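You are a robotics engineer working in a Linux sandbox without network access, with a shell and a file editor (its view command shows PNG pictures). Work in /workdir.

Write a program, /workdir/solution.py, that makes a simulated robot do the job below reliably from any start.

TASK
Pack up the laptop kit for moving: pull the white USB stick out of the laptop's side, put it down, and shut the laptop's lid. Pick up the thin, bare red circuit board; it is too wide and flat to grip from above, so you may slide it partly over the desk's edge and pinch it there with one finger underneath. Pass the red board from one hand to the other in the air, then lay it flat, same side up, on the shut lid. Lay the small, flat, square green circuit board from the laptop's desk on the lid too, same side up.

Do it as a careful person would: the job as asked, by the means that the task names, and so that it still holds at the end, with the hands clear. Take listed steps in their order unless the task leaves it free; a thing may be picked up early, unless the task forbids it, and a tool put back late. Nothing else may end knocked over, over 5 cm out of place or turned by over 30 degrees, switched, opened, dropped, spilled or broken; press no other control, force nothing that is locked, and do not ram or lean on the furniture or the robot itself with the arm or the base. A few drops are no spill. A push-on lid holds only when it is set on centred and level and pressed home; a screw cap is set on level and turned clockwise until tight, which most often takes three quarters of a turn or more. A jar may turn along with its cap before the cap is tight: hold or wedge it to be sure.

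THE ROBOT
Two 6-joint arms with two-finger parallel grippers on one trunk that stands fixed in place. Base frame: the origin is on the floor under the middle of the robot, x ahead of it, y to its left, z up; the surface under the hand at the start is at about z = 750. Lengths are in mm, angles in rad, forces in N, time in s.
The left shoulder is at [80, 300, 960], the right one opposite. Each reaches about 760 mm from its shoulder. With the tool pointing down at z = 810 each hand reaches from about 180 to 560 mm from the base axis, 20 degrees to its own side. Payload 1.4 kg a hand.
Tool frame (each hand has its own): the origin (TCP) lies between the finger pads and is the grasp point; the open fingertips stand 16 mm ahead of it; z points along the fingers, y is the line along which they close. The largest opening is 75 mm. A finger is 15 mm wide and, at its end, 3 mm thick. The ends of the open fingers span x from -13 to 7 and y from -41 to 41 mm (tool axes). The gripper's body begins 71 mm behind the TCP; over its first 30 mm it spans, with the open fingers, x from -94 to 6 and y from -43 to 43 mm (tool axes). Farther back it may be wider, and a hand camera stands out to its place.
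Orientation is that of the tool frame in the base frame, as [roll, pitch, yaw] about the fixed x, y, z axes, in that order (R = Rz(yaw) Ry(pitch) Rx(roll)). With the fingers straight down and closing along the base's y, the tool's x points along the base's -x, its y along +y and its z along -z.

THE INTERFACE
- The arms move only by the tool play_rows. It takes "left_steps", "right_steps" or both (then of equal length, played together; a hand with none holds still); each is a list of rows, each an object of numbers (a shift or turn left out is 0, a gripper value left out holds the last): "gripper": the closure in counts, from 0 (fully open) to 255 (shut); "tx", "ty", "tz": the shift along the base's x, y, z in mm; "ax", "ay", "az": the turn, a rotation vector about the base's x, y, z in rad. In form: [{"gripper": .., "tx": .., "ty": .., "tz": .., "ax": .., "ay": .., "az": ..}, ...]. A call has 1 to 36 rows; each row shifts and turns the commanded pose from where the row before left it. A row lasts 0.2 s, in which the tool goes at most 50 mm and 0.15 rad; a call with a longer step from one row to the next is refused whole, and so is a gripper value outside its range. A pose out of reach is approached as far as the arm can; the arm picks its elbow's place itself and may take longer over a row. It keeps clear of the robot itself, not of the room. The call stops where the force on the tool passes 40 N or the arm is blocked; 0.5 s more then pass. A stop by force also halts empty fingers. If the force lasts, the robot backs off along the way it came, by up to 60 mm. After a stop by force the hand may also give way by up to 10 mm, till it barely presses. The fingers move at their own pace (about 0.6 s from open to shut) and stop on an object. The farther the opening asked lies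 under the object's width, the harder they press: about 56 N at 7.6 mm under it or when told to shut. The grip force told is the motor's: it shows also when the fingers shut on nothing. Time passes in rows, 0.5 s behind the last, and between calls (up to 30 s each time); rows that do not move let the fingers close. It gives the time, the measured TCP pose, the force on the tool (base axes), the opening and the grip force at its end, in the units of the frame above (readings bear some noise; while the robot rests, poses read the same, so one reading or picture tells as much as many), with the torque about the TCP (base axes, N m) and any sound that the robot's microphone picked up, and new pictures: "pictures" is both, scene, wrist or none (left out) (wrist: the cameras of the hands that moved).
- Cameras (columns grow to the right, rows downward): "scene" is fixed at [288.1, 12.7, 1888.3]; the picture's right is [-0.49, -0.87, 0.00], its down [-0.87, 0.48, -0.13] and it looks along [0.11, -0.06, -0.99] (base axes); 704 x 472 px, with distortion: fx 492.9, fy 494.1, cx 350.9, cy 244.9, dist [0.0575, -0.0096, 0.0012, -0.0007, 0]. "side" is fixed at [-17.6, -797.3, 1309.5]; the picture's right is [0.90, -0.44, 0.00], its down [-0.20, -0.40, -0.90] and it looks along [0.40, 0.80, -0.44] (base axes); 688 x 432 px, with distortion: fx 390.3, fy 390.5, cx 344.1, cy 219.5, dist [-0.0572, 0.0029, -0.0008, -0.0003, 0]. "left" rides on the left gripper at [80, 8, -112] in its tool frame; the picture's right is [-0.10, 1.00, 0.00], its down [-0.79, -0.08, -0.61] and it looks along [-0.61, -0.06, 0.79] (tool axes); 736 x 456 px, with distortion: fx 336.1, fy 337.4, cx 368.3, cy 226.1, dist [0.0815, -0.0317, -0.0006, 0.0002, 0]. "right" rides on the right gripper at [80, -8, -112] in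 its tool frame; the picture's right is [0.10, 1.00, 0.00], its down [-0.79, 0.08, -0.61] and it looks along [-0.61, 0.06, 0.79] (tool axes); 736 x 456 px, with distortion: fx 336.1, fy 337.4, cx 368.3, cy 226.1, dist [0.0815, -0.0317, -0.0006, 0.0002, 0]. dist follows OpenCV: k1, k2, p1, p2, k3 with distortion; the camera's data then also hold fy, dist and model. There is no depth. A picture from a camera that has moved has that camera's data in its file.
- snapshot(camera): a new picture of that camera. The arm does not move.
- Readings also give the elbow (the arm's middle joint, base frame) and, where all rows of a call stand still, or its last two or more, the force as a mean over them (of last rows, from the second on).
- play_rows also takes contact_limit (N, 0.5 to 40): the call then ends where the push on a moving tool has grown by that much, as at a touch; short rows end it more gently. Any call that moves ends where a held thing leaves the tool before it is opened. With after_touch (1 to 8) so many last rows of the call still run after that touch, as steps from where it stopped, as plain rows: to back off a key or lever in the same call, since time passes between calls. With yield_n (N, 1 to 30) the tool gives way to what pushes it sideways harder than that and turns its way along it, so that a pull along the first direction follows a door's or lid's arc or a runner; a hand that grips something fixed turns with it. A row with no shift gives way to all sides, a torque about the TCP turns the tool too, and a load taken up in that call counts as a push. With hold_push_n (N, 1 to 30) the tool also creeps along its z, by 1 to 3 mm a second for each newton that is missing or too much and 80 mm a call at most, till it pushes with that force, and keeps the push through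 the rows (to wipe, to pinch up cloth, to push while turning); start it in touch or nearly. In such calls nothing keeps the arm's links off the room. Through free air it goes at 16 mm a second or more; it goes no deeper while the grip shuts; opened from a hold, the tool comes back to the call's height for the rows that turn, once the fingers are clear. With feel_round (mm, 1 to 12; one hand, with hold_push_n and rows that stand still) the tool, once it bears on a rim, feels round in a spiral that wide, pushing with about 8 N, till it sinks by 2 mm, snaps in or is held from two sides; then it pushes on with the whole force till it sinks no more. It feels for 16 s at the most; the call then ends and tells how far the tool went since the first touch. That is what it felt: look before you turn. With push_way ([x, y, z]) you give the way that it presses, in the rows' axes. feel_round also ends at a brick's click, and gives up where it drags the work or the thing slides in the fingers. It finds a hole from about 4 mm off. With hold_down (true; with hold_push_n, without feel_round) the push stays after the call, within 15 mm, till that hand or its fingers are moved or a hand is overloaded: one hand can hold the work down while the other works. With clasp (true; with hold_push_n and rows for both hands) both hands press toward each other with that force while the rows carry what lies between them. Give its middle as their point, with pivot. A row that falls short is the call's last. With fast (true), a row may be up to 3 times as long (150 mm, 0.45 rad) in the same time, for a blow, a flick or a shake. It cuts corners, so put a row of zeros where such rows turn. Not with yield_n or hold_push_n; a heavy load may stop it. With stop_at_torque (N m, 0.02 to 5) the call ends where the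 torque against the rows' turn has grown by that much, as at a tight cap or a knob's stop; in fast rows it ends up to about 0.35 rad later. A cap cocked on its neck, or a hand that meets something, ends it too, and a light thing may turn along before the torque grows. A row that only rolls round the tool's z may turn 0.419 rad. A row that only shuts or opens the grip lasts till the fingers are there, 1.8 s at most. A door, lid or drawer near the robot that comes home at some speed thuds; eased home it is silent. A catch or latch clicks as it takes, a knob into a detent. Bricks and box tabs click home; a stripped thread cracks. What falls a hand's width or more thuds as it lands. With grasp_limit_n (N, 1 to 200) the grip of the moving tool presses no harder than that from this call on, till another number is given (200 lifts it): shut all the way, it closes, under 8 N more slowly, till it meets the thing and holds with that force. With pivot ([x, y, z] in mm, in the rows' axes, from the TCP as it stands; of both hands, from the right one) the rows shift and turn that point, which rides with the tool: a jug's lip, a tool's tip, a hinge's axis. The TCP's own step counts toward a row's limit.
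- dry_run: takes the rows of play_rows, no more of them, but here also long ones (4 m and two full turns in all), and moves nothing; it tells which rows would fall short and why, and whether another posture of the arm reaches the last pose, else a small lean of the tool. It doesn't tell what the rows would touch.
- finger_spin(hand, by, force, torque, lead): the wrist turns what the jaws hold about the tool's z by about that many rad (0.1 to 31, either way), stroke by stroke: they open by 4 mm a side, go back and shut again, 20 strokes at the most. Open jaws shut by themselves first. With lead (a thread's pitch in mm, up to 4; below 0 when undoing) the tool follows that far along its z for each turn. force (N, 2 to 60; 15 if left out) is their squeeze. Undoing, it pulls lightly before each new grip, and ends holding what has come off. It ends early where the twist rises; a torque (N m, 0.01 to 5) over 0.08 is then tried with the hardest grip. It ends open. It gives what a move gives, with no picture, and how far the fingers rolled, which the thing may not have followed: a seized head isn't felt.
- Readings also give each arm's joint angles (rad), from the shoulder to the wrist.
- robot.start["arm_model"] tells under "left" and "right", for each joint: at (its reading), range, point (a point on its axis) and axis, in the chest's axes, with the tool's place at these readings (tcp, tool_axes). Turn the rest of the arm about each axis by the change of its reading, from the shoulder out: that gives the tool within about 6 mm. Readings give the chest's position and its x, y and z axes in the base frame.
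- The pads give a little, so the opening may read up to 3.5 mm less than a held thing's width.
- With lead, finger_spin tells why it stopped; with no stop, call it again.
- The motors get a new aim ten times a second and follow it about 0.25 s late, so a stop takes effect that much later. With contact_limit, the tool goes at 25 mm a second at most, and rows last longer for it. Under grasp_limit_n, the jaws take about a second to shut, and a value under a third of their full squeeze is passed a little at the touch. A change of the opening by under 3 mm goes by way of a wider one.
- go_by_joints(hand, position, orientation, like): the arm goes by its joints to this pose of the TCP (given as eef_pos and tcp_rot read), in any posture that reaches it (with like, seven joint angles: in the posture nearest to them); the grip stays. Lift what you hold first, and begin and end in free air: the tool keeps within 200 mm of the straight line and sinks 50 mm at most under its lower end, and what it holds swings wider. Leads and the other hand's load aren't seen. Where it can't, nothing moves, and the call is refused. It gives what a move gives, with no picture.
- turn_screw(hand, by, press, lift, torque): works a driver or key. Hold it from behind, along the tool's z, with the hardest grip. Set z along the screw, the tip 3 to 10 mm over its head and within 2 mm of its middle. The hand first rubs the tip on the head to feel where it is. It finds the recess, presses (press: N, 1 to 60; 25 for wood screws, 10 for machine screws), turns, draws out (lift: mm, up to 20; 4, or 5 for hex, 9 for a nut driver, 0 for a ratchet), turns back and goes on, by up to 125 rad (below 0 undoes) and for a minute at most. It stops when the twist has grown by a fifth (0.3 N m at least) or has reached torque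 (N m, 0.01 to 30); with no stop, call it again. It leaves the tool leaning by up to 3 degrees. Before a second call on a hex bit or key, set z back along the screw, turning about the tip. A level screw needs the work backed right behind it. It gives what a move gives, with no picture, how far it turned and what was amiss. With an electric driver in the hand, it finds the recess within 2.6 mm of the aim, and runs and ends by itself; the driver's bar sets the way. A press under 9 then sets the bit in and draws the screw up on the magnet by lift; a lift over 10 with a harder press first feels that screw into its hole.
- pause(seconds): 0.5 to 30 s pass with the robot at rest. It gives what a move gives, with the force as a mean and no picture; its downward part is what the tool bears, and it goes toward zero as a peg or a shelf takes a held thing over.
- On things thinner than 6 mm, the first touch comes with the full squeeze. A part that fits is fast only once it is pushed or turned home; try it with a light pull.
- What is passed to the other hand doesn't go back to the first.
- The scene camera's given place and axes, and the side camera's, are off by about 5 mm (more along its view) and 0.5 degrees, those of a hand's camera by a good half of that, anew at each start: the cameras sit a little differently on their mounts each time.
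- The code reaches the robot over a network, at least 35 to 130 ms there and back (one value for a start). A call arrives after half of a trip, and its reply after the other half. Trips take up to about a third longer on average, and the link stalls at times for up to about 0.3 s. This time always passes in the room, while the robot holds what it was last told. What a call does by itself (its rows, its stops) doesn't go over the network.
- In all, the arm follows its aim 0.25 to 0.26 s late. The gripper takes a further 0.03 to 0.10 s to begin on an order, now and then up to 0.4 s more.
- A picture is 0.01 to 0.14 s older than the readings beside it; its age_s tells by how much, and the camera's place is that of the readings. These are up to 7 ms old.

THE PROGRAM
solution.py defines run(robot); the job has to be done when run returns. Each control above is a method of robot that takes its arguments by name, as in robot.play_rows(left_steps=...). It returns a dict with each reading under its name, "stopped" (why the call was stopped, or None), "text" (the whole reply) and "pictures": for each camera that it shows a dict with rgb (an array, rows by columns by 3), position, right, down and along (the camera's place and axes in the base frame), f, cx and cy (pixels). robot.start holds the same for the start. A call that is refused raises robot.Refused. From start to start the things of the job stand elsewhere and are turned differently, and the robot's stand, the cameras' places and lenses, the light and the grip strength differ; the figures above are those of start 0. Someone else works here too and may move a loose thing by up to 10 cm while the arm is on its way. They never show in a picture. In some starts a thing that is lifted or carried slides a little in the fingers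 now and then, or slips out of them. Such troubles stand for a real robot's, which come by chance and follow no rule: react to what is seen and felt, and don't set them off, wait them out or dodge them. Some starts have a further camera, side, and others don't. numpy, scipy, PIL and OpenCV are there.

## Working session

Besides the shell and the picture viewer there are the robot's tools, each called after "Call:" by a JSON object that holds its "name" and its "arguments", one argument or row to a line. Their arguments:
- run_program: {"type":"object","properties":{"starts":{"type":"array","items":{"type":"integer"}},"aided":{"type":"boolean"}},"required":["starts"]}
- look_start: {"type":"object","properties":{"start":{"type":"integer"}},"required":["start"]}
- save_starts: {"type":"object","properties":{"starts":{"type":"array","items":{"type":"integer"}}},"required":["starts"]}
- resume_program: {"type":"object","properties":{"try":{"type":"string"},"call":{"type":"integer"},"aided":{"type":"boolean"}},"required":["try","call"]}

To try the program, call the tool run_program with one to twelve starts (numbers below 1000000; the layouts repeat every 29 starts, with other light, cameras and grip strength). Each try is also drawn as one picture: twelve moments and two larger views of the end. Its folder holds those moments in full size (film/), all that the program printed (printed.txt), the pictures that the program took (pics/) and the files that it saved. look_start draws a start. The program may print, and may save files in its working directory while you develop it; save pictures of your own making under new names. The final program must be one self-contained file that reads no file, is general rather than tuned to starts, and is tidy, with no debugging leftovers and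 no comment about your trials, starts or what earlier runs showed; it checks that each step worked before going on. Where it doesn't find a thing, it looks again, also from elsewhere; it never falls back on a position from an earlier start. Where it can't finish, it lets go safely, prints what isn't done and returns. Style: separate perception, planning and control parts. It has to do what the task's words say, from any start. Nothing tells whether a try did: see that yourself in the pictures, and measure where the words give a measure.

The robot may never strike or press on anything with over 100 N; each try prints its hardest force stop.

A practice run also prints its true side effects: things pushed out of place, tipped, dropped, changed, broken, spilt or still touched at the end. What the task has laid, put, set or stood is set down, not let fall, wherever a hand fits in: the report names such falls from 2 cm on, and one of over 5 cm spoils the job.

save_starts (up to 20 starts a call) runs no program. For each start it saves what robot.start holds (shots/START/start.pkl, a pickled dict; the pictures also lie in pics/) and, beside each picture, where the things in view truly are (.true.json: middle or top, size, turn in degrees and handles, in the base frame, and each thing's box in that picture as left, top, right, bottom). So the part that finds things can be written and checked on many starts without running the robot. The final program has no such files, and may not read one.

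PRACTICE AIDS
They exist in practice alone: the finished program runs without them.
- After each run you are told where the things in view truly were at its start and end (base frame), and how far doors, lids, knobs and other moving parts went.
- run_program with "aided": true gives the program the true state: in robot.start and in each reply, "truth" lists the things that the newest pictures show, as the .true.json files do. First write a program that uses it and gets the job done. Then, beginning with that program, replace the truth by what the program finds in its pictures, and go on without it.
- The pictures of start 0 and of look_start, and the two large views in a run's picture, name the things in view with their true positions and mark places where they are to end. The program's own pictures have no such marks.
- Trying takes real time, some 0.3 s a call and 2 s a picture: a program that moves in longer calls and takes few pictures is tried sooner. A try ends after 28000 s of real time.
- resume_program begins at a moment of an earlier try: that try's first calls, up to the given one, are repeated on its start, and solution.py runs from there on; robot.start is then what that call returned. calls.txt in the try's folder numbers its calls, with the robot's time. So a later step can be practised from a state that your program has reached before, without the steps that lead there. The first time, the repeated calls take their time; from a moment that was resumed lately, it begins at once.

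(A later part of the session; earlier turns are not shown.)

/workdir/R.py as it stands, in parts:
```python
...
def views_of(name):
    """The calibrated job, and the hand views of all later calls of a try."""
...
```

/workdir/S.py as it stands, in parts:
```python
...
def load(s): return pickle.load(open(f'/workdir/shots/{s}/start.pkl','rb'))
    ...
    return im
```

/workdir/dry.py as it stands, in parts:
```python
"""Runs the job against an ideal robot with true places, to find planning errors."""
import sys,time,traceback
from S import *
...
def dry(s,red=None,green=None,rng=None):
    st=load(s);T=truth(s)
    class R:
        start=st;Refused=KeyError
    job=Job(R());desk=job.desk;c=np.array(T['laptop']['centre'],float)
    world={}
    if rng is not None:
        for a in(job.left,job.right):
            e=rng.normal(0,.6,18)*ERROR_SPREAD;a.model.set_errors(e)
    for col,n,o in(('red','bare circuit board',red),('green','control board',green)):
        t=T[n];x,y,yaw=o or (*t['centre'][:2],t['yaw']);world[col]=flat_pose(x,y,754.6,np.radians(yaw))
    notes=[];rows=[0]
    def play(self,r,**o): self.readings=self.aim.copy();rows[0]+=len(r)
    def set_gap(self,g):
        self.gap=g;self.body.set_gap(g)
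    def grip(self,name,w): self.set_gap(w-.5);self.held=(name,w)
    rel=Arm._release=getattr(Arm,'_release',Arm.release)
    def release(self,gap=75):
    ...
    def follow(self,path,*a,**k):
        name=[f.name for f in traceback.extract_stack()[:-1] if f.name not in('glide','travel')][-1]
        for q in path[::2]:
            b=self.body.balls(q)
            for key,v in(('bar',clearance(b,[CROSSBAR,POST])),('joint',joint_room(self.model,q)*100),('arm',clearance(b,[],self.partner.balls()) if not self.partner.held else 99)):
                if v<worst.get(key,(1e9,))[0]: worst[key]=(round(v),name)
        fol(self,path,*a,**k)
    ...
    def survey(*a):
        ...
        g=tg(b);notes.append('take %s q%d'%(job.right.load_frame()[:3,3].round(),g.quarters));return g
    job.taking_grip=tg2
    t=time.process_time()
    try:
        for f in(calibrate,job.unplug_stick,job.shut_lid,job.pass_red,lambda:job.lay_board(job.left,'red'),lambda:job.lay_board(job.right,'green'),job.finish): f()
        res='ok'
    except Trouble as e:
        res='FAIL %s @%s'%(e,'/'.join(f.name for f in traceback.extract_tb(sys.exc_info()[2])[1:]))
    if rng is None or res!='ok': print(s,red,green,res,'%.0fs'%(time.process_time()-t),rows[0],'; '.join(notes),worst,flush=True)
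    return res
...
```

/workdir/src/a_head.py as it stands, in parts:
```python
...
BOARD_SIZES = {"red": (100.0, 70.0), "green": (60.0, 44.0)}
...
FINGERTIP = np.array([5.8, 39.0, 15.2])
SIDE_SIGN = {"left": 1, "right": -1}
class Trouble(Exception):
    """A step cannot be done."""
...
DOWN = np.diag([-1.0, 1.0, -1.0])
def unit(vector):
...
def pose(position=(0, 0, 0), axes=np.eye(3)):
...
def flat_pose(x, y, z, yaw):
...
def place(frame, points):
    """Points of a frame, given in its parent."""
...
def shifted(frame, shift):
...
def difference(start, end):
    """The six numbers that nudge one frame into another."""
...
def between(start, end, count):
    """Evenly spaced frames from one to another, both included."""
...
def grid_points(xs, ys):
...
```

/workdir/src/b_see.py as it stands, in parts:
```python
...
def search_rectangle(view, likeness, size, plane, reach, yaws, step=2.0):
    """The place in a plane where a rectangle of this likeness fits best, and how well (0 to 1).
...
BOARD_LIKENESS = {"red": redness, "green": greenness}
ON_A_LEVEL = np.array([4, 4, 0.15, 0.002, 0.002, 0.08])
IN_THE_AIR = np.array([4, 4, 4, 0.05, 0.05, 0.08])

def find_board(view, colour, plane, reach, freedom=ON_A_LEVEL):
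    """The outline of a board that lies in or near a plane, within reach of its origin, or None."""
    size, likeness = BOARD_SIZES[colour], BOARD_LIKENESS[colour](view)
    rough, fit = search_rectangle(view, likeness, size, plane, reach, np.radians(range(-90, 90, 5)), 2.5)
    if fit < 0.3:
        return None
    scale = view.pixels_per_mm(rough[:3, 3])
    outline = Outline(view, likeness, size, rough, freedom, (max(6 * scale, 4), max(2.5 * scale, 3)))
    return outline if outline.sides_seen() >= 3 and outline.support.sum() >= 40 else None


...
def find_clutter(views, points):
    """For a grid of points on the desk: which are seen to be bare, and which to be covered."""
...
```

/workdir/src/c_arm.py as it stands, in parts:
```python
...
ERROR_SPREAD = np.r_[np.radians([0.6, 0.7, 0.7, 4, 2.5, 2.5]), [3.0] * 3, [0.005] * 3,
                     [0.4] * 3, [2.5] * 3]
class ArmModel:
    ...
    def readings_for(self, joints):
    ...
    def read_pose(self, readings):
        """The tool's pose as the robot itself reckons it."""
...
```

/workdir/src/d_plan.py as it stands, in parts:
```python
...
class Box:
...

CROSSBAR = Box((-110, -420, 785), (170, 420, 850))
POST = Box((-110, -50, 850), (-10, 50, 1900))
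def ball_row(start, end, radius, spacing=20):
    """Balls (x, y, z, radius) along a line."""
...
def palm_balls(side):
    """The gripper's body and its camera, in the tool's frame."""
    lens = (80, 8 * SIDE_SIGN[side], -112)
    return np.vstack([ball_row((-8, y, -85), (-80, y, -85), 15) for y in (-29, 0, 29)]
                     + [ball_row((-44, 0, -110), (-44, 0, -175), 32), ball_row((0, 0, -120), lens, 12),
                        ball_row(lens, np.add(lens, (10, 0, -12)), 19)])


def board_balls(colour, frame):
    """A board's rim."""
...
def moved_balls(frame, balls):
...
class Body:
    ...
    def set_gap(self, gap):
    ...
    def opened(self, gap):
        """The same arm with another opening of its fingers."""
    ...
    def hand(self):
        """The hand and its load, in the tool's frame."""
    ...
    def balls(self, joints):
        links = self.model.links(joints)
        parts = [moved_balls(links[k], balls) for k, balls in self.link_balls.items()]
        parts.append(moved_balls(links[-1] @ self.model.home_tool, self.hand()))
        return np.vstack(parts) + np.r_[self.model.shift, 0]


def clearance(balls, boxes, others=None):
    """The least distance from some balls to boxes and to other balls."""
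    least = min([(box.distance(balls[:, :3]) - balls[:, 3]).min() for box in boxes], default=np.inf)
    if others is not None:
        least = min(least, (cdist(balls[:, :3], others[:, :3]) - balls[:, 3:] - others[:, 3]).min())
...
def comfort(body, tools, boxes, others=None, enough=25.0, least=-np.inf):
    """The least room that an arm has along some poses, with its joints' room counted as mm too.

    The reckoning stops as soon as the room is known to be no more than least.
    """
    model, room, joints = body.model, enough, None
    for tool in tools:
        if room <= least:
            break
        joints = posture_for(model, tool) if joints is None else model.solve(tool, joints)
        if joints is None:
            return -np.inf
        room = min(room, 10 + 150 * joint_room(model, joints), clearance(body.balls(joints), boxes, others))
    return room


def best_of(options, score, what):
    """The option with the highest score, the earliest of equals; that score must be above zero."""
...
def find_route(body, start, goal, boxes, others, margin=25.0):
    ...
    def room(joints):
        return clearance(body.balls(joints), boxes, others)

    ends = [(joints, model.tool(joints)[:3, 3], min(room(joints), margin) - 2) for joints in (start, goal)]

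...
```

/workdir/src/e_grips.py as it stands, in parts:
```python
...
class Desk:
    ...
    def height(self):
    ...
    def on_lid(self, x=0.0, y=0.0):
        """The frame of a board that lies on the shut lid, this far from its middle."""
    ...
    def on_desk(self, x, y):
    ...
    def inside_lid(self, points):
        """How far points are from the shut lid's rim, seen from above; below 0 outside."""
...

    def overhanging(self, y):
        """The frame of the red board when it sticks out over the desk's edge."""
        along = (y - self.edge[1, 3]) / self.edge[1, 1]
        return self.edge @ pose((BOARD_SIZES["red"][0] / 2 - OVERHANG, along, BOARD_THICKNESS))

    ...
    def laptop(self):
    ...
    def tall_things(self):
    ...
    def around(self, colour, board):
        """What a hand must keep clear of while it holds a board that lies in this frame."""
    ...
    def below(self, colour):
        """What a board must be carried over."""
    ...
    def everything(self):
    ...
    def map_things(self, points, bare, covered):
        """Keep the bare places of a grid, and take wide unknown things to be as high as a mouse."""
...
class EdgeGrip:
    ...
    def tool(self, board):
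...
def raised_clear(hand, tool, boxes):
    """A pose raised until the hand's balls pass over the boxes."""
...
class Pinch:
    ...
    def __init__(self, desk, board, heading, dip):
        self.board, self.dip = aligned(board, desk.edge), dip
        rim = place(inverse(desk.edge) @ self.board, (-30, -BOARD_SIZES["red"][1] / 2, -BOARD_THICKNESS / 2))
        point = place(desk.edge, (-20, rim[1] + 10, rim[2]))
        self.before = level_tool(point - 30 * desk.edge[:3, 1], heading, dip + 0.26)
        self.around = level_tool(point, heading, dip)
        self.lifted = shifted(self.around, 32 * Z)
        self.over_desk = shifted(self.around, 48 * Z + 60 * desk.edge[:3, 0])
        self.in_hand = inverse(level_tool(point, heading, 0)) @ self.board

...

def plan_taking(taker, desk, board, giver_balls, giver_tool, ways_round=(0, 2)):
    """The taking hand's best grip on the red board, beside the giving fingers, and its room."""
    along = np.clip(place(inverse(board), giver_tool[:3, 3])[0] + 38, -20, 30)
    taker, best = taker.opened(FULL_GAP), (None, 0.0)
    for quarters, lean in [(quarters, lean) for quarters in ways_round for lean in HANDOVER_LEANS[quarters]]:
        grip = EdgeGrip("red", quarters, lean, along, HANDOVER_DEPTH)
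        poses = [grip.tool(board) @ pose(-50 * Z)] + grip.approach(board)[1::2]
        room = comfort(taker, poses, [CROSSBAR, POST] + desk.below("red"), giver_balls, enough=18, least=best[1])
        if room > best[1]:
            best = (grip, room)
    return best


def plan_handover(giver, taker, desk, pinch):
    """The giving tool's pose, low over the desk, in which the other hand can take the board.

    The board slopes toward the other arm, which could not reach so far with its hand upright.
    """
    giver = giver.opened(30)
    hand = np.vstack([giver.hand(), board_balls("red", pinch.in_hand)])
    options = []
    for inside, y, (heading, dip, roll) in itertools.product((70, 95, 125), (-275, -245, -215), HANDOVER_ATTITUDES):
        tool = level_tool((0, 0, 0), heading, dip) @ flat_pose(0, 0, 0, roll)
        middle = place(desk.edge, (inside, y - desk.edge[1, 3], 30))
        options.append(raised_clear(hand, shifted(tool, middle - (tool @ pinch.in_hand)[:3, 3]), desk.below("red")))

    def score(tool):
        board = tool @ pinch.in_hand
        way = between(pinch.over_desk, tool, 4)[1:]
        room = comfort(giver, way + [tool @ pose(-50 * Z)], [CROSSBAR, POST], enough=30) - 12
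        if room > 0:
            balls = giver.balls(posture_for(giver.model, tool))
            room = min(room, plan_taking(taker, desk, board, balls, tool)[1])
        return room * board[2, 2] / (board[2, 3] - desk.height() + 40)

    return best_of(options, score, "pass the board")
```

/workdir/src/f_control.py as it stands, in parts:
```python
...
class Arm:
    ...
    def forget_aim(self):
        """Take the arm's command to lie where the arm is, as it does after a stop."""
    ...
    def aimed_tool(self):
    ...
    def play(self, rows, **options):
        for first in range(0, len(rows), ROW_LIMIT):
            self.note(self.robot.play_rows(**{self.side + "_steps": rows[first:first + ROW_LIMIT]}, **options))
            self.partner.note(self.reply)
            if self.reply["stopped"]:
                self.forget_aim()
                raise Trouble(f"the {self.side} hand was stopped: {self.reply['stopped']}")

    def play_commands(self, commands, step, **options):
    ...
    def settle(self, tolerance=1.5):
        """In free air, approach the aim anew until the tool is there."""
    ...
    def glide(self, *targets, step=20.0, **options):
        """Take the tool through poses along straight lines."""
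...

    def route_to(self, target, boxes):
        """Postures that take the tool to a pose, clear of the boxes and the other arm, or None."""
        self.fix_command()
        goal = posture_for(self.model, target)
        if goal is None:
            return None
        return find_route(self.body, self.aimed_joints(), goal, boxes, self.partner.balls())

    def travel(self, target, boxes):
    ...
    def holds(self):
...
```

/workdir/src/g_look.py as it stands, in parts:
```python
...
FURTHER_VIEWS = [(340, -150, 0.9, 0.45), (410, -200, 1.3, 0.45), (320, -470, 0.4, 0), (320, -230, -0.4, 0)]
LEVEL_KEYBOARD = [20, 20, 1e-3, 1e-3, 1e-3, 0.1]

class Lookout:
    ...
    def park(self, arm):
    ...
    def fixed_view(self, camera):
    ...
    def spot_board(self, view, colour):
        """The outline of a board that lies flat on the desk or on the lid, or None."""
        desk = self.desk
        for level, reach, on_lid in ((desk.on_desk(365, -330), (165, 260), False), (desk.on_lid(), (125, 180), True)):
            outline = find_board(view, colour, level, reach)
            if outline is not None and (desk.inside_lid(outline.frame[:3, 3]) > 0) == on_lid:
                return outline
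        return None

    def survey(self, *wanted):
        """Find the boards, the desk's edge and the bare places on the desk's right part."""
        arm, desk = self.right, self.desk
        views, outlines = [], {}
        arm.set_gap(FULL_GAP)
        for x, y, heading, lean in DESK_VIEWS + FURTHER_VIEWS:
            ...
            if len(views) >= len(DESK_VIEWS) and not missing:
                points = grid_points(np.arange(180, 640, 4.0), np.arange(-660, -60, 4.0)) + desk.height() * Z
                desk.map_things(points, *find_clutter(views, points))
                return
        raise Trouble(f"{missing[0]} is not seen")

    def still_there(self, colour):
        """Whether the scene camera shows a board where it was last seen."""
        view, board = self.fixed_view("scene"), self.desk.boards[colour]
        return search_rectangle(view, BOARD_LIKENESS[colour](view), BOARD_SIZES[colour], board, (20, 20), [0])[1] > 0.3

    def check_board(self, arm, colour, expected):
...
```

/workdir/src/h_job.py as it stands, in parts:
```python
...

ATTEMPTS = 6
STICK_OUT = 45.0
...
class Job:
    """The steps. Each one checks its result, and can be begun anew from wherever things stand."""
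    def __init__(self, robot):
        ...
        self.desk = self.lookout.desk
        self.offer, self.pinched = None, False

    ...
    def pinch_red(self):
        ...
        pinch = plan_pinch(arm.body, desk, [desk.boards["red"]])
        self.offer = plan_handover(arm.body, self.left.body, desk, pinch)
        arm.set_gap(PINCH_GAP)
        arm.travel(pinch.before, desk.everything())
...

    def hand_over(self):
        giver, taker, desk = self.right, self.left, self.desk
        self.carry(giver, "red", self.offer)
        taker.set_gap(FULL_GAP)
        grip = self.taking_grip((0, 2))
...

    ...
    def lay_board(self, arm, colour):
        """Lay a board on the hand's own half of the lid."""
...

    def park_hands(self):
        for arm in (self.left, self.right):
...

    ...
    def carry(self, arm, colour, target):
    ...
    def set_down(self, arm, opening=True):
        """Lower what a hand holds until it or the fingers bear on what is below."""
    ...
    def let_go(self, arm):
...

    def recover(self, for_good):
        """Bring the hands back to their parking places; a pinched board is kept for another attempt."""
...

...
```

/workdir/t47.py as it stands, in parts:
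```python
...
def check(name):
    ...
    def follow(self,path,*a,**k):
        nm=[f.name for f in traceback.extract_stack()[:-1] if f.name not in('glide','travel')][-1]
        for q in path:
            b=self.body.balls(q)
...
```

```bash
cd /workdir && cp -r src src_v2 && python3 - <<'EOF'
import re
def sub(f,a,b,n=1):
    s=open('src/'+f).read();assert s.count(a)>=1,(f,a);assert n!=1 or s.count(a)==1,(f,a,s.count(a));open('src/'+f,'w').write(s.replace(a,b))
# crossbar, also as the robot reckons it
sub('d_plan.py','CROSSBAR = Box((-110, -420, 785), (170, 420, 850))','CROSSBAR = Box((-110, -436, 785), (166, 436, 861))')
sub('d_plan.py','''    lens = (80, 8 * SIDE_SIGN[side], -112)
''','''    camera = np.array([85, 8 * SIDE_SIGN[side], -118])
''')
sub('d_plan.py','''ball_row((0, 0, -120), lens, 12),
                        ball_row(lens, np.add(lens, (10, 0, -12)), 19)])''','''ball_row((0, 0, -115), camera, 13),
                        ball_row(camera - 7 * Y, camera + 7 * Y, 17)])''')
sub('d_plan.py','''        return np.vstack(parts) + np.r_[self.model.shift, 0]
''','''        return np.vstack(parts) + np.r_[self.model.shift, 0]

    def room(self, joints, boxes, others=None):
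        """The arm's clearance. The robot also shuns its own frame by its readings, errors and all."""
        as_read = moved_balls(self.model.read_pose(joints - self.model.errors[:6]), self.hand())
        return min(clearance(self.balls(joints), boxes, others), 4 * (clearance(as_read, [CROSSBAR]) - 3))
''')
sub('d_plan.py','clearance(body.balls(joints), boxes, others))\n    return room','body.room(joints, boxes, others))\n    return room')
sub('d_plan.py','        return clearance(body.balls(joints), boxes, others)\n\n    ends','        return body.room(joints, boxes, others)\n\n    ends')
# a move that falls short
sub('f_control.py','''            if self.reply["stopped"]:
                self.forget_aim()
                raise Trouble(f"the {self.side} hand was stopped: {self.reply['stopped']}")
''','''            if self.reply["stopped"] or "out of reach" in self.reply["text"]:
                self.forget_aim()
                raise Trouble(f"the {self.side} hand was stopped: {self.reply['stopped'] or 'out of reach'}")
''')
sub('f_control.py','''    def route_to(self, target, boxes):''','''    def press_along(self, shift):
        """Come down on what lies below, and draw it along under a light push."""
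        count = int(np.linalg.norm(shift) / 6) + 1
        rows = [{}] * 14 + [{"tx": shift[0] / count, "ty": shift[1] / count}] * count
        self.play(rows, hold_push_n=4, push_way=[0, 0, -1])
        self.forget_aim()

    def route_to(self, target, boxes):''')
# handover: planned anew for each attempt, never the same twice
sub('e_grips.py','def plan_handover(giver, taker, desk, pinch):','def plan_handover(giver, taker, desk, start, in_hand, tried):')
sub('e_grips.py','''    hand = np.vstack([giver.hand(), board_balls("red", pinch.in_hand)])
''','')
sub('e_grips.py','''        options.append(raised_clear(hand, shifted(tool, middle - (tool @ pinch.in_hand)[:3, 3]), desk.below("red")))
''','''        tool = raised_clear(giver.hand(), shifted(tool, middle - (tool @ in_hand)[:3, 3]), desk.below("red"))
        if all(np.linalg.norm(difference(tool, earlier)[:2]) > 15 for earlier in tried):
            options.append(tool)
''')
sub('e_grips.py','''        board = tool @ pinch.in_hand
        way = between(pinch.over_desk, tool, 4)[1:]
''','''        board, way = tool @ in_hand, between(start, tool, 9)[1:]
''')
sub('e_grips.py','48 * Z + 60 * desk.edge[:3, 0])','48 * Z + 80 * desk.edge[:3, 0])')
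sub('h_job.py','self.offer, self.pinched = None, False','self.offers, self.pinched = [], False')
sub('h_job.py','''        self.offer = plan_handover(arm.body, self.left.body, desk, pinch)
''','')
sub('h_job.py','''        self.carry(giver, "red", self.offer)
''','''        self.offers.append(plan_handover(giver.body, taker.body, desk, giver.aimed_tool(), giver.in_hand, self.offers))
        self.carry(giver, "red", self.offers[-1])
''')
# pulling a board clear
sub('e_grips.py','''def plan_taking(''','''def plan_pull(body, desk, colour):
    """The poses between which the shut fingertips draw a board from where it lies to a bare place."""
    start, size = desk.boards[colour][:3, 3], BOARD_SIZES[colour]
    spots = desk.bare_points[desk.bare_room > np.hypot(*size) / 2 - 5]
    options = []
    for spot in spots[np.argsort(np.linalg.norm(spots - start, axis=1))][:480:24]:
        way = (spot - start) * [1, 1, 0]
        for yaw in (0, 0.8, -0.8, 1.6, -1.6):
            end = desk.on_desk(*spot[:2]) @ flat_pose(0, 0, FINGERTIP[2], yaw) @ pose(axes=DOWN)
            end = shifted(end, size[1] / 4 * unit(way))
            options.append((shifted(end, -way), end))

    def score(line):
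        room = comfort(body.opened(0), between(*line, 6), desk.tall_things() + desk.laptop(), enough=15)
        return room / (np.linalg.norm(difference(*line)) + 100)

    return best_of(options, score, f"pull the {colour} board clear")


def plan_taking(''')
sub('e_grips.py','''    def overhanging(self, y):''','''    def is_hemmed_in(self, colour):
        """Whether a board beside the laptop may be touching or leaning on something."""
        board = self.boards[colour]
        return self.inside_lid(board[:3, 3]) < 0 and clearance(board_balls(colour, board), self.around(colour, board)) < 15

    def overhanging(self, y):''')
sub('b_see.py','''def find_board(view, colour, plane, reach, freedom=ON_A_LEVEL):
    """The outline of a board that lies in or near a plane, within reach of its origin, or None."""
    size, likeness = BOARD_SIZES[colour], BOARD_LIKENESS[colour](view)
    rough, fit = search_rectangle(view, likeness, size, plane, reach, np.radians(range(-90, 90, 5)), 2.5)
    if fit < 0.3:
        return None
''','''def search_board(view, colour, plane, reach):
    """The place in a plane, within reach of its origin, that looks most like a board, and how much."""
    return search_rectangle(view, BOARD_LIKENESS[colour](view), BOARD_SIZES[colour], plane, reach,
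                            np.radians(range(-90, 90, 5)), 2.5)


def find_board(view, colour, plane, reach, freedom=ON_A_LEVEL):
    """The outline of a board that lies in or near a plane, within reach of its origin, or None."""
    rough, fit = search_board(view, colour, plane, reach)
    if fit < LEAST_FIT:
        return None
    size, likeness = BOARD_SIZES[colour], BOARD_LIKENESS[colour](view)
''')
sub('b_see.py','''ON_A_LEVEL = np''','''LEAST_FIT = 0.3
ON_A_LEVEL = np''')
sub('g_look.py','''LEVEL_KEYBOARD = [''','''# The part of the desk that is searched for the boards: its middle, and its reach from there.
SEARCH_MIDDLE, SEARCH_REACH = (365, -305), (165, 305)
LEVEL_KEYBOARD = [''')
sub('g_look.py','((desk.on_desk(365, -330), (165, 260), False), (desk.on_lid(), (125, 180), True)):','''((desk.on_desk(*SEARCH_MIDDLE), SEARCH_REACH, False),
                                     (desk.on_lid(), (125, 180), True)):''')
sub('g_look.py','''                points = grid_points(np.arange(180, 640, 4.0), np.arange(-660, -60, 4.0)) + desk.height() * Z
                desk.map_things(points, *find_clutter(views, points))
                return
        raise Trouble(f"{missing[0]} is not seen")
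''','''                self.map_desk(views)
                return views
        raise Trouble(f"{missing[0]} is not seen")

    def map_desk(self, views):
        points = grid_points(np.arange(180, 640, 4.0), np.arange(-660, -60, 4.0)) + self.desk.height() * Z
        self.desk.map_things(points, *find_clutter(views, points))

    def glimpse(self, colour):
        """Find roughly where a board is, even if it leans on something; whether it is seen."""
        views, plane = self.survey(), shifted(self.desk.on_desk(*SEARCH_MIDDLE), 9 * Z)
        rough, fit = max((search_board(view, colour, plane, SEARCH_REACH) for view in views), key=lambda found: found[1])
        if fit > LEAST_FIT:
            self.desk.boards[colour] = rough
            self.map_desk(views)
        return fit > LEAST_FIT
''')
sub('g_look.py','''        view, board = self.fixed_view("scene"), self.desk.boards[colour]
        return search_rectangle(view, BOARD_LIKENESS[colour](view), BOARD_SIZES[colour], board, (20, 20), [0])[1] > 0.3
''','''        return search_board(self.fixed_view("scene"), colour, self.desk.boards[colour], (20, 20))[1] > LEAST_FIT
''')
sub('h_job.py','''    def park_hands(self):''','''    def pull_clear(self, colour):
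        """Draw a board away from what it leans on or lies against, so that it can be gripped."""
        arm, desk = self.right, self.desk
        if self.lookout.glimpse(colour) and desk.is_hemmed_in(colour):
            start, end = plan_pull(arm.body, desk, colour)
            arm.set_gap(0)
            arm.travel(shifted(start, 45 * Z), desk.everything())
            arm.glide(shifted(start, 28 * Z))
            arm.settle()
            arm.press_along(difference(start, end)[:2])
            arm.glide(shifted(arm.tool(), 50 * Z), step=12)

    def park_hands(self):''')
s=open('src/h_job.py').read()
s=s[:s.index('    def recover(')]+'''    def recover(self, keep_pinch):
        """Bring the hands back to their parking places; a pinched board may be kept for another attempt."""
        self.pinched = self.pinched and self.right.holds()
        for arm in (self.left, self.right):
            if arm is self.right and self.pinched and keep_pinch:
                continue
            try:
                if arm.holds() and not (arm is self.left and self.pinched):
                    self.set_down(arm, opening=False)
                if clearance(arm.balls(), self.desk.everything(), arm.partner.balls()) < 25:
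                    self.let_go(arm)
                arm.release()
                self.lookout.park(arm)
            except (Trouble, self.robot.Refused) as trouble:
                print(f"The {arm.side} hand stays where it is: {trouble}.")
        self.pinched = self.pinched and keep_pinch

    def attempt(self, step, colour=None):
        """Try a step until it works. After every second failure its board is looked at afresh."""
        for failures in range(ATTEMPTS):
            try:
                if colour and failures and failures % 2 == 0:
                    self.pull_clear(colour)
                step()
                return True
            except (Trouble, self.robot.Refused) as trouble:
                print(f"Trouble: {trouble}.")
                self.recover(keep_pinch=failures % 2 == 0)
        return False


def run(robot):
    job = Job(robot)
    steps = [("find the laptop", job.lookout.calibrate, None),
             ("unplug the white stick and put it down", job.unplug_stick, None),
             ("shut the lid", job.shut_lid, None),
             ("pick up the red board and pass it to the other hand", job.pass_red, "red"),
             ("lay the red board on the lid", lambda: job.lay_board(job.left, "red"), "red"),
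             ("lay the green board on the lid", lambda: job.lay_board(job.right, "green"), "green"),
             ("take the hands away", job.finish, None)]
    for done, (_, step, colour) in enumerate(steps):
        if not job.attempt(step, colour):
            print("Not done: " + "; ".join(name for name, _, _ in steps[done:]) + ".")
            return
    print("The laptop kit is packed.")
'''
s=s.replace('ATTEMPTS = 6','ATTEMPTS = 8')
open('src/h_job.py','w').write(s)
s=open('dry.py').read()
s=s.replace("for key,v in(('bar',","rd=clearance(moved_balls(self.model.read_pose(self.model.readings_for(q)),np.vstack([self.body.palm,self.body.fingers])),[CROSSBAR])\n            if rd<1: raise Trouble('READ-SPACE BLOCK %.1f in %s'%(rd,name))\n            for key,v in(('read',rd),('bar',").replace("for q in path[::2]:","for q in path:").replace("rng.normal(0,.6,18)","rng.normal(0,float(os.environ.get('ERR',.6)),18)").replace("import sys,time,traceback","import sys,time,traceback,os")
open('dry.py','w').write(s)
EOF
export OMP_NUM_THREADS=1; (python3 dry.py 0 1 2 3 4 5 6 7 8 9 10 11 12 13 14 > /tmp/d1.txt 2>&1 &) ; python3 dry.py 15 16 17 18 19 20 21 22 23 24 25 26 27 28 > /tmp/d2.txt 2>&1; sleep 12; cat /tmp/d1.txt /tmp/d2.txt | sed 's/None None//; s/shut lid[^;]*;//' | cut -c1-330
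```

```text
0  ok 16s 941  pinch red 17/10; slide red 17/0; take green 15/1; lay green 20/4; pinch red 16/10; pass 0.031/48; take [ 390. -215.  792.] q2; take [ 390. -215.  792.] q2; lay red 20/4; take green 15/1; lay green 20/28 {'read': (23, 'pinch_red'), 'bar': (22, 'pinch_red'), 'joint': (7, 'hand_over'), 'arm': (14, 'carry')}
1  ok 13s 811  pinch red 17/10; slide red 18/1; take green 15/1; lay green 20/4; pinch red 16/10; pass 0.026/6; take [ 335. -245.  792.] q0; take [ 335. -245.  792.] q0; lay red 20/8; take green 15/1; lay green 20/28 {'read': (23, 'pinch_red'), 'bar': (22, 'pinch_red'), 'joint': (7, 'carry'), 'arm': (21, 'carry')}
2  ok 13s 760  pinch red 17/10; slide red 18/0; pinch red 16/10; pass 0.029/1; take [ 335. -275.  794.] q0; take [ 335. -275.  794.] q0; lay red 20/24; take green 15/2; lay green 20/14 {'read': (15, 'ease_to'), 'bar': (14, 'close_on'), 'joint': (7, 'hand_over'), 'arm': (20, 'carry')}
3  ok 15s 941  pinch red 17/10; slide red 17/0; take green 15/0; lay green 20/0; pinch red 16/10; pass 0.031/48; take [ 390. -215.  792.] q0; take [ 390. -215.  792.] q0; lay red 20/0; take green 15/0; lay green 19/31 {'read': (23, 'pinch_red'), 'bar': (22, 'pinch_red'), 'joint': (6, 'close_on'), 'arm': (21, 'carry')}
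4  ok 13s 817  pinch red 17/10; slide red 18/1; take green 15/0; lay green 20/0; pinch red 16/10; pass 0.026/30; take [ 360. -215.  792.] q0; take [ 360. -215.  792.] q0; lay red 20/0; take green 15/0; lay green 19/31 {'read': (23, 'pinch_red'), 'bar': (22, 'pinch_red'), 'joint': (8, 'shut_lid'), 'arm': (21, 'carry')}
5  ok 12s 795  pinch red 17/10; slide red 18/1; pinch red 16/10; pass 0.031/48; take [ 390. -215.  792.] q2; take [ 390. -215.  792.] q2; lay red 20/4; take green 15/9; lay green 20/4 {'read': (23, 'pinch_red'), 'bar': (22, 'pinch_red'), 'joint': (7, 'hand_over'), 'arm': (14, 'carry')}
6  ok 13s 911  pinch red 19/71; slide red 17/1; pinch red 19/11; pass 0.027/18; take [ 310. -275.  788.] q2; take [ 310. -275.  788.] q2; lay red 15/4; take green 15/1; lay green 20/12 {'read': (13, 'close_on'), 'bar': (15, 'close_on'), 'joint': (0, 'close_on'), 'arm': (19, 'carry')}
7  ok 13s 808  pinch red 17/10; slide red 18/0; take green 15/1; lay green 20/4; pinch red 16/10; pass 0.029/1; take [ 335. -275.  794.] q0; take [ 335. -275.  794.] q0; lay red 20/24; take green 15/1; lay green 20/12 {'read': (15, 'ease_to'), 'bar': (14, 'close_on'), 'joint': (7, 'hand_over'), 'arm': (20, 'carry')}
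8  ok 13s 825  pinch red 17/10; slide red 18/1; take green 15/0; lay green 19/7; pinch red 16/10; pass 0.031/48; take [ 390. -215.  792.] q0; take [ 390. -215.  792.] q0; lay red 20/0; take green 15/0; lay green 19/31 {'read': (23, 'pinch_red'), 'bar': (22, 'pinch_red'), 'joint': (6, 'close_on'), 'arm': (21, 'carry')}
9  ok 14s 895  pinch red 17/10; slide red 18/0; take green 15/0; lay green 20/0; pinch red 16/10; pass 0.031/48; take [ 390. -215.  792.] q0; take [ 390. -215.  792.] q0; lay red 20/0; take green 15/0; lay green 19/31 {'read': (23, 'pinch_red'), 'bar': (22, 'pinch_red'), 'joint': (6, 'close_on'), 'arm': (21, 'carry')}
10  ok 12s 874  pinch red 19/71; slide red 18/0; take green 15/0; lay green 20/0; pinch red 19/11; pass 0.031/37; take [ 340. -275.  790.] q2; take [ 340. -275.  790.] q2; lay red 20/4; take green 15/0; lay green 20/0 {'read': (20, 'pinch_red'), 'bar': (20, 'pinch_red'), 'joint': (5, 'hand_over'), 'arm': (6, 'carry')}
11  ok 13s 798  pinch red 17/10; slide red 17/1; pinch red 16/10; pass 0.029/1; take [ 335. -275.  794.] q0; take [ 335. -275.  794.] q0; lay red 20/24; take green 15/0; lay green 20/8 {'read': (15, 'ease_to'), 'bar': (14, 'close_on'), 'joint': (7, 'carry'), 'arm': (20, 'carry')}
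12  ok 14s 934  pinch red 17/10; slide red 18/1; take green 15/0; lay green 20/0; pinch red 16/10; pass 0.031/48; take [ 390. -215.  792.] q2; take [ 390. -215.  792.] q2; lay red 20/4; take green 15/0; lay green 20/24 {'read': (23, 'pinch_red'), 'bar': (22, 'pinch_red'), 'joint': (7, 'carry'), 'arm': (14, 'carry')}
13  ok 13s 794  pinch red 17/10; slide red 18/1; pinch red 16/10; pass 0.029/1; take [ 335. -275.  794.] q0; take [ 335. -275.  794.] q0; lay red 20/24; take green 15/0; lay green 20/8 {'read': (14, 'ease_to'), 'bar': (14, 'close_on'), 'joint': (7, 'hand_over'), 'arm': (20, 'carry')}
15  ok 18s 873  pinch red 19/71; slide red 18/1; pinch red 19/11; pass 0.027/18; take [ 310. -275.  788.] q2; take [ 310. -275.  788.] q2; lay red 15/4; take green 15/0; lay green 20/8 {'read': (13, 'close_on'), 'bar': (15, 'close_on'), 'joint': (0, 'close_on'), 'arm': (19, 'carry')}
16  ok 13s 865  pinch red 19/71; slide red 17/0; take green 15/0; lay green 20/0; pinch red 19/11; pass 0.027/18; take [ 310. -275.  788.] q2; take [ 310. -275.  788.] q2; lay red 15/4; take green 15/0; lay green 20/8 {'read': (13, 'close_on'), 'bar': (15, 'close_on'), 'joint': (0, 'close_on'), 'arm': (19, 'carry')}
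17  ok 15s 818  pinch red 19/71; slide red 18/0; pinch red 19/11; pass 0.027/18; take [ 310. -275.  788.] q2; take [ 310. -275.  788.] q2; lay red 15/4; take green 15/0; lay green 20/8 {'read': (13, 'close_on'), 'bar': (15, 'close_on'), 'joint': (0, 'close_on'), 'arm': (19, 'carry')}
18  ok 13s 946  pinch red 19/71; slide red 16/1; take green 15/4; lay green 20/0; pinch red 19/11; pass 0.021/20; take [ 310. -275.  804.] q0; take [ 310. -275.  804.] q0; lay red 20/24; take green 15/0; lay green 20/0 {'read': (20, 'pinch_red'), 'bar': (18, 'ease_to'), 'joint': (9, 'close_on'), 'arm': (18, 'carry')}
19  ok 13s 856  pinch red 17/10; slide red 17/1; take green 15/0; lay green 20/0; pinch red 16/10; pass 0.022/1; take [ 335. -275.  794.] q0; take [ 335. -275.  794.] q0; lay red 20/24; take green 15/0; lay green 20/8 {'read': (15, 'ease_to'), 'bar': (14, 'close_on'), 'joint': (7, 'hand_over'), 'arm': (20, 'carry')}
20  ok 12s 909  pinch red 17/10; slide red 17/0; take green 15/0; lay green 20/0; pinch red 16/10; pass 0.031/48; take [ 390. -215.  792.] q2; take [ 390. -215.  792.] q2; lay red 20/4; take green 15/0; lay green 20/24 {'read': (23, 'pinch_red'), 'bar': (22, 'pinch_red'), 'joint': (7, 'carry'), 'arm': (14, 'carry')}
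21  ok 14s 907  pinch red 19/71; slide red 15/2; take green 15/0; lay green 20/0; pinch red 19/11; pass 0.027/24; take [ 310. -245.  788.] q0; take [ 310. -245.  788.] q0; lay red 20/8; take green 15/0; lay green 20/24 {'read': (15, 'close_on'), 'bar': (16, 'close_on'), 'joint': (11, 'carry'), 'arm': (19, 'carry')}
22  ok 13s 797  pinch red 17/10; slide red 18/0; take green 15/0; lay green 20/0; pinch red 16/10; pass 0.026/6; take [ 335. -245.  792.] q0; take [ 335. -245.  792.] q0; lay red 20/8; take green 15/0; lay green 20/24 {'read': (23, 'pinch_red'), 'bar': (22, 'pinch_red'), 'joint': (7, 'carry'), 'arm': (21, 'carry')}
23  ok 12s 898  pinch red 19/71; slide red 17/0; take green 15/0; lay green 20/0; pinch red 19/11; pass 0.025/18; take [ 310. -275.  794.] q2; take [ 310. -275.  794.] q2; lay red 14/4; take green 15/0; lay green 20/8 {'read': (13, 'close_on'), 'bar': (15, 'close_on'), 'joint': (0, 'carry'), 'arm': (19, 'carry')}
24  ok 13s 921  pinch red 19/71; slide red 18/0; take green 15/0; lay green 20/0; pinch red 19/11; pass 0.027/18; take [ 310. -275.  788.] q2; take [ 310. -275.  788.] q2; lay red 15/4; take green 15/0; lay green 20/8 {'read': (13, 'close_on'), 'bar': (15, 'close_on'), 'joint': (0, 'close_on'), 'arm': (19, 'carry')}
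25  ok 11s 798  pinch red 19/71; slide red 18/1; pinch red 19/11; pass 0.035/42; take [ 340. -245.  788.] q2; take [ 340. -245.  788.] q2; lay red 20/4; take green 15/9; lay green 20/4 {'read': (20, 'pinch_red'), 'bar': (20, 'pinch_red'), 'joint': (8, 'hand_over'), 'arm': (19, 'carry')}
26  ok 12s 773  pinch red 17/10; slide red 17/1; pinch red 16/10; pass 0.031/48; take [ 390. -215.  792.] q0; take [ 390. -215.  792.] q0; lay red 20/0; take green 15/0; lay green 19/31 {'read': (23, 'pinch_red'), 'bar': (22, 'pinch_red'), 'joint': (6, 'close_on'), 'arm': (21, 'carry')}
27  ok 14s 951  pinch red 17/10; slide red 17/1; take green 15/0; lay green 20/0; pinch red 16/10; pass 0.029/1; take [ 335. -275.  794.] q0; take [ 335. -275.  794.] q0; lay red 20/24; take green 15/0; lay green 20/8 {'read': (15, 'ease_to'), 'bar': (14, 'close_on'), 'joint': (7, 'hand_over'), 'arm': (20, 'carry')}
28  ok 13s 790  pinch red 17/10; slide red 17/0; pinch red 16/10; pass 0.029/1; take [ 335. -275.  794.] q0; take [ 335. -275.  794.] q0; lay red 20/24; take green 15/0; lay green 20/8 {'read': (15, 'ease_to'), 'bar': (14, 'close_on'), 'joint': (7, 'hand_over'), 'arm': (20, 'carry')}
```

```bash
cd /workdir && python3 - <<'EOF'
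def sub(f,a,b,n=1):
    s=open('src/'+f).read();assert s.count(a)==1,(f,a,s.count(a));open('src/'+f,'w').write(s.replace(a,b))
sub('e_grips.py','''        board, way = tool @ in_hand, between(start, tool, 9)[1:]
        room = comfort(giver, way + [tool @ pose(-50 * Z)], [CROSSBAR, POST], enough=30) - 12
''','''        board = tool @ in_hand
        room = min(comfort(giver, [tool, tool @ pose(-50 * Z)], [CROSSBAR, POST], enough=30) - 12,
                   1.5 * comfort(giver, between(start, tool, 9)[1:], [CROSSBAR, POST]))
''')
sub('e_grips.py','48 * Z + 80 * desk.edge[:3, 0])','48 * Z + 70 * desk.edge[:3, 0])')
s=open('dry.py').read()
s=s.replace("if rng is None or res!='ok':","if rng is None or res!='ok' or os.environ.get('ALL'):")
open('dry.py','w').write(s)
EOF
cat > t65.py <<'EOF'
# spread of the arms' errors as calibrated in past tries
from R import *
import glob
E=[]
for f in sorted(glob.glob('runs/0{}*/rec.pkl'.format('[12][0789]')))[-34:]:
    if int(f[5:8])>20: continue
    rec=pickle.load(open(f,'rb'));calls=rec['calls']
    for k,(n,kw,r) in enumerate(calls): pass
    try: job,V=views_of(f.split('/')[1])
    except Exception as e: print(f,repr(e));continue
    E+=[job.left.model.errors,job.right.model.errors]
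E=np.array(E);pickle.dump(E,open('errors.pkl','wb'))
print(np.degrees(E[:,:6].std(0)),np.degrees(abs(E[:,:6]).max(0)),(E/ERROR_SPREAD).std(0))
EOF
export OMP_NUM_THREADS=1; (python3 t65.py > /tmp/e.txt 2>&1 &); ALL=1 ERR=1.0 timeout 500 python3 mc.py 200 230 2>&1 | sed 's/shut lid[^;]*;//; s/take green[^;]*; lay green[^;]*;//; s/take \[[^;]*;//' | cut -c1-330; cat /tmp/e.txt
```

```text
26 (359, -194, -137) (376, -359, -3) ok 14s 838  pinch red 20/38; slide red 17/1;  pinch red 20/8; pass 0.034/48;  take [ 390. -215.  788.] q0; lay red 20/0; take green 15/0; lay green 19/31 {'read': (35, 'set_down'), 'bar': (30, 'pinch_red'), 'joint': (8, 'close_on'), 'arm': (19, 'carry')}
27 (441, -418, 110) (289, -450, 71) ok 15s 928  pinch red 14/12; slide red 13/5;  pinch red 14/12; pass 0.022/1;  take [ 335. -275.  796.] q0; lay red 20/8; take green 15/0; lay green 20/24 {'read': (8, 'ease_to'), 'bar': (15, 'close_on'), 'joint': (5, 'hand_over'), 'arm': (22, 'carry')}
28 (365, -359, -79) (413, -443, 33) ok 13s 895  pinch red 14/5; slide red 17/0;  pinch red 14/5; pass 0.03/1;  take [ 335. -275.  790.] q2; lay red 20/4; take green 15/0; lay green 20/8 {'read': (9, 'pinch_red'), 'bar': (19, 'pinch_red'), 'joint': (6, 'carry'), 'arm': (16, 'carry')}
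0 (425, -239, -77) (359, -404, 150) ok 15s 914  pinch red 7.9/27; slide red 17/0;  pinch red 7.9/12; pass 0.025/12;  take [ 335. -215.  794.] q0; lay red 20/8; take green 15/1; lay green 20/12 {'read': (33, 'ease_to'), 'bar': (15, 'pinch_red'), 'joint': (5, 'pinch_red'), 'arm': (22, 'carry')}
1 (373, -243, 151) (302, -368, -153) FAIL the right hand cannot reach its place @pass_red/hand_over/carry/glide 10s 585  pinch red 7.4/8; slide red 18/1;  pinch red 7.4/8; pass 0.034/12 {'read': (26, 'pinch_red'), 'bar': (16, 'pinch_red'), 'joint': (2, 'pinch_red'), 'arm': (140, 'tour_keyboard')}
   case 204
2 (326, -349, 12) (469, -484, -27) FAIL there is no room to pinch the red board @pass_red/slide_red/plan_pinch/best/best_of 7s 412  pinch red -inf/0 {'read': (97, 'tour_keyboard'), 'bar': (107, 'tour_keyboard'), 'joint': (9, 'tour_keyboard'), 'arm': (147, 'tour_keyboard')}
   case 205
3 (354, -196, -69) (373, -331, 78) FAIL there is no room to shut the lid @shut_lid/plan_lid/best/best_of 3s 271 views 6; shut lid -6.6/2 {'read': (101, 'tour_keyboard'), 'bar': (107, 'park'), 'joint': (6, 'tour_keyboard'), 'arm': (86, 'tour_keyboard')}
   case 206
4 (425, -244, 157) (346, -313, -38) ok 14s 816  pinch red 19/41; slide red 18/1;  pinch red 19/11; pass 0.034/24;  take [ 360. -245.  788.] q0; lay red 18/24; take green 15/0; lay green 20/24 {'read': (24, 'set_down'), 'bar': (27, 'pinch_red'), 'joint': (2, 'close_on'), 'arm': (19, 'carry')}
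5 (345, -293, -153) (493, -451, 193) ok 12s 771  pinch red 12/10; slide red 18/1; pinch red 12/10; pass 0.031/30;  take [ 360. -215.  792.] q0; lay red 20/0; take green 15/2; lay green 20/30 {'read': (24, 'pinch_red'), 'bar': (22, 'pinch_red'), 'joint': (5, 'carry'), 'arm': (18, 'carry')}
6 (269, -273, -94) (339, -469, -195) ok 13s 879  pinch red 9.4/41; slide red 17/1; pinch red 9.3/11; pass 0.027/12;  take [ 285. -215.  788.] q0; lay red 19/1; take green 15/1; lay green 20/12 {'read': (16, 'carry'), 'bar': (1, 'carry'), 'joint': (7, 'carry'), 'arm': (12, 'carry')}
7 (368, -294, -31) (353, -420, 163) ok 16s 803  pinch red 7.9/27; slide red 18/0;  pinch red 7.9/12; pass 0.021/12;  take [ 335. -215.  808.] q0; lay red 20/24; take green 15/1; lay green 20/28 {'read': (14, 'pinch_red'), 'bar': (15, 'pinch_red'), 'joint': (3, 'shut_lid'), 'arm': (22, 'carry')}
8 (416, -218, 178) (295, -354, -41) ok 13s 856  pinch red 17/42; slide red 18/1;  pinch red 17/12; pass 0.025/48;  take [ 390. -215.  794.] q0; lay red 14/0; take green 15/0; lay green 18/27 {'read': (26, 'pinch_red'), 'bar': (42, 'pinch_red'), 'joint': (0, 'carry'), 'arm': (22, 'carry')}
9 (423, -213, 8) (349, -310, -54) ok 14s 942  pinch red 16/43; slide red 18/0;  pinch red 16/13; pass 0.031/48;  take [ 390. -215.  792.] q0; lay red 20/0; take green 15/5; lay green 19/27 {'read': (34, 'set_down'), 'bar': (32, 'pinch_red'), 'joint': (8, 'park'), 'arm': (21, 'carry')}
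10 (279, -297, -10) (364, -447, -87) ok 10s 813  pinch red 19/71; slide red 18/0; pinch red 19/11; pass 0.023/36;  take [ 340. -275.  788.] q2; lay red 15/4; take green 15/0; lay green 20/0 {'read': (9, 'carry'), 'bar': (20, 'pinch_red'), 'joint': (-1, 'carry'), 'arm': (11, 'carry')}
11 (309, -332, 113) (386, -428, -67) ok 12s 787  pinch red 18/12; slide red 17/1; pinch red 18/12; pass 0.023/1;  take [ 335. -275.  796.] q0; lay red 20/24; take green 15/0; lay green 20/8 {'read': (5, 'close_on'), 'bar': (15, 'close_on'), 'joint': (8, 'carry'), 'arm': (22, 'carry')}
12 (316, -290, 168) (378, -404, 94) ok 13s 961  pinch red 18/12; slide red 18/1;  pinch red 18/12; pass 0.025/48;  take [ 390. -215.  794.] q2; lay red 17/4; take green 15/0; lay green 19/15 {'read': (16, 'pinch_red'), 'bar': (28, 'pinch_red'), 'joint': (-5, 'shut_lid'), 'arm': (13, 'carry')}
13 (342, -353, 159) (442, -444, -132) ok 13s 789  pinch red 18/73; slide red 18/1; pinch red 18/13; pass 0.028/1;  take [ 335. -275.  794.] q0; lay red 20/24; take green 15/0; lay green 20/8 {'read': (4, 'close_on'), 'bar': (15, 'ease_to'), 'joint': (10, 'carry'), 'arm': (20, 'carry')}
14 (331, -272, -135) (288, -486, -105) ok 12s 858  pinch red 8/8; slide red 17/1;  pinch red 8/8; pass 0.035/12;  take [ 335. -215.  788.] q0; lay red 20/0; take green 15/0; lay green 19/31 {'read': (19, 'pinch_red'), 'bar': (16, 'pinch_red'), 'joint': (2, 'pinch_red'), 'arm': (12, 'carry')}
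15 (292, -363, 169) (431, -476, 91) ok 12s 873  pinch red 16/71; slide red 18/1; pinch red 16/11; pass 0.035/24;  take [ 310. -245.  788.] q2; lay red 20/4; take green 15/1; lay green 20/4 {'read': (21, 'set_down'), 'bar': (15, 'close_on'), 'joint': (7, 'carry'), 'arm': (19, 'carry')}
16 (329, -285, 63) (302, -457, -38) ok 10s 881  pinch red 17/74; slide red 17/0;  pinch red 17/14; pass 0.033/42;  take [ 340. -245.  788.] q2; lay red 19/4; take green 15/0; lay green 20/0 {'read': (15, 'carry'), 'bar': (22, 'pinch_red'), 'joint': (3, 'carry'), 'arm': (19, 'carry')}
17 (257, -273, 17) (423, -287, -89) ok 11s 779  pinch red 12/71; slide red 18/0; pinch red 12/11; pass 0.026/12;  take [ 285. -215.  788.] q0; lay red 20/8; take green 15/1; lay green 20/12 {'read': (12, 'carry'), 'bar': (3, 'carry'), 'joint': (4, 'carry'), 'arm': (12, 'carry')}
18 (403, -446, 52) (247, -391, -25) ok 12s 971  pinch red 8.9/43; slide red 16/1;  pinch red 8.9/13; pass 0.022/45;  take [ 340. -245.  812.] q0; lay red 20/24; take green 15/0; lay green 20/8 {'read': (10, 'pinch_red'), 'bar': (17, 'pinch_red'), 'joint': (4, 'carry'), 'arm': (21, 'carry')}
19 (406, -413, -78) (292, -410, -43) ok 11s 842  pinch red 19/71; slide red 17/0;  pinch red 19/11; pass 0.022/6;  take [ 335. -245.  802.] q0; lay red 20/8; take green 15/0; lay green 20/0 {'read': (19, 'close_on'), 'bar': (31, 'ease_to'), 'joint': (8, 'let_go'), 'arm': (19, 'carry')}
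20 (343, -247, 63) (440, -401, -133) FAIL there is no room to pinch the red board @pass_red/slide_red/plan_pinch/best/best_of 5s 410  pinch red -2.3/57 {'read': (100, 'tour_keyboard'), 'bar': (107, 'tour_keyboard'), 'joint': (10, 'tour_keyboard'), 'arm': (141, 'tour_keyboard')}
   case 223
21 (251, -227, -89) (304, -345, -34) ok 11s 913  pinch red 19/71; slide red 15/2;  pinch red 19/11; pass 0.034/42;  take [ 340. -245.  788.] q0; lay red 20/8; take green 15/0; lay green 20/24 {'read': (13, 'close_on'), 'bar': (16, 'close_on'), 'joint': (7, 'hand_over'), 'arm': (19, 'carry')}
22 (303, -272, -5) (356, -378, -29) ok 11s 833  pinch red 16/40; slide red 18/0;  pinch red 16/10; pass 0.031/48;  take [ 390. -215.  792.] q2; lay red 20/4; take green 15/0; lay green 19/15 {'read': (28, 'pinch_red'), 'bar': (37, 'pinch_red'), 'joint': (8, 'carry'), 'arm': (14, 'carry')}
23 (348, -338, 90) (315, -242, 90) ok 10s 818  pinch red 12/71; slide red 17/0; pinch red 12/11; pass 0.028/12;  take [ 285. -215.  788.] q0; lay red 20/8; take green 15/0; lay green 20/8 {'read': (8, 'carry'), 'bar': (3, 'carry'), 'joint': (5, 'carry'), 'arm': (12, 'carry')}
24 (295, -213, 5) (315, -397, 18) ok 11s 930  pinch red 17/74; slide red 18/0;  pinch red 17/14; pass 0.026/42;  take [ 340. -245.  788.] q2; lay red 19/4; take green 15/0; lay green 20/0 {'read': (21, 'carry'), 'bar': (22, 'pinch_red'), 'joint': (3, 'carry'), 'arm': (19, 'carry')}
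25 (338, -291, -178) (351, -392, 163) ok 10s 845  pinch red 19/71; slide red 18/1;  pinch red 19/11; pass 0.03/43;  take [ 340. -245.  790.] q2; lay red 20/4; take green 15/1; lay green 20/4 {'read': (17, 'set_down'), 'bar': (20, 'pinch_red'), 'joint': (9, 'let_go'), 'arm': (14, 'carry')}
26 (359, -194, -137) (387, -287, 6) ok 11s 847  pinch red 19/41; slide red 17/1;  pinch red 19/11; pass 0.035/48;  take [ 390. -215.  788.] q0; lay red 20/8; take green 15/0; lay green 20/24 {'read': (30, 'set_down'), 'bar': (27, 'pinch_red'), 'joint': (0, 'shut_lid'), 'arm': (19, 'carry')}
failed 4
[0.31 0.28 0.35 1.8  1.41 2.39] [0.89 1.18 1.04 6.4  3.49 6.78] [0.52 0.39 0.49 0.45 0.56 0.96 0.8  0.59 0.89 0.71 0.67 0.44 0.27 0.22 0.24 0.26 0.2  0.15]
```

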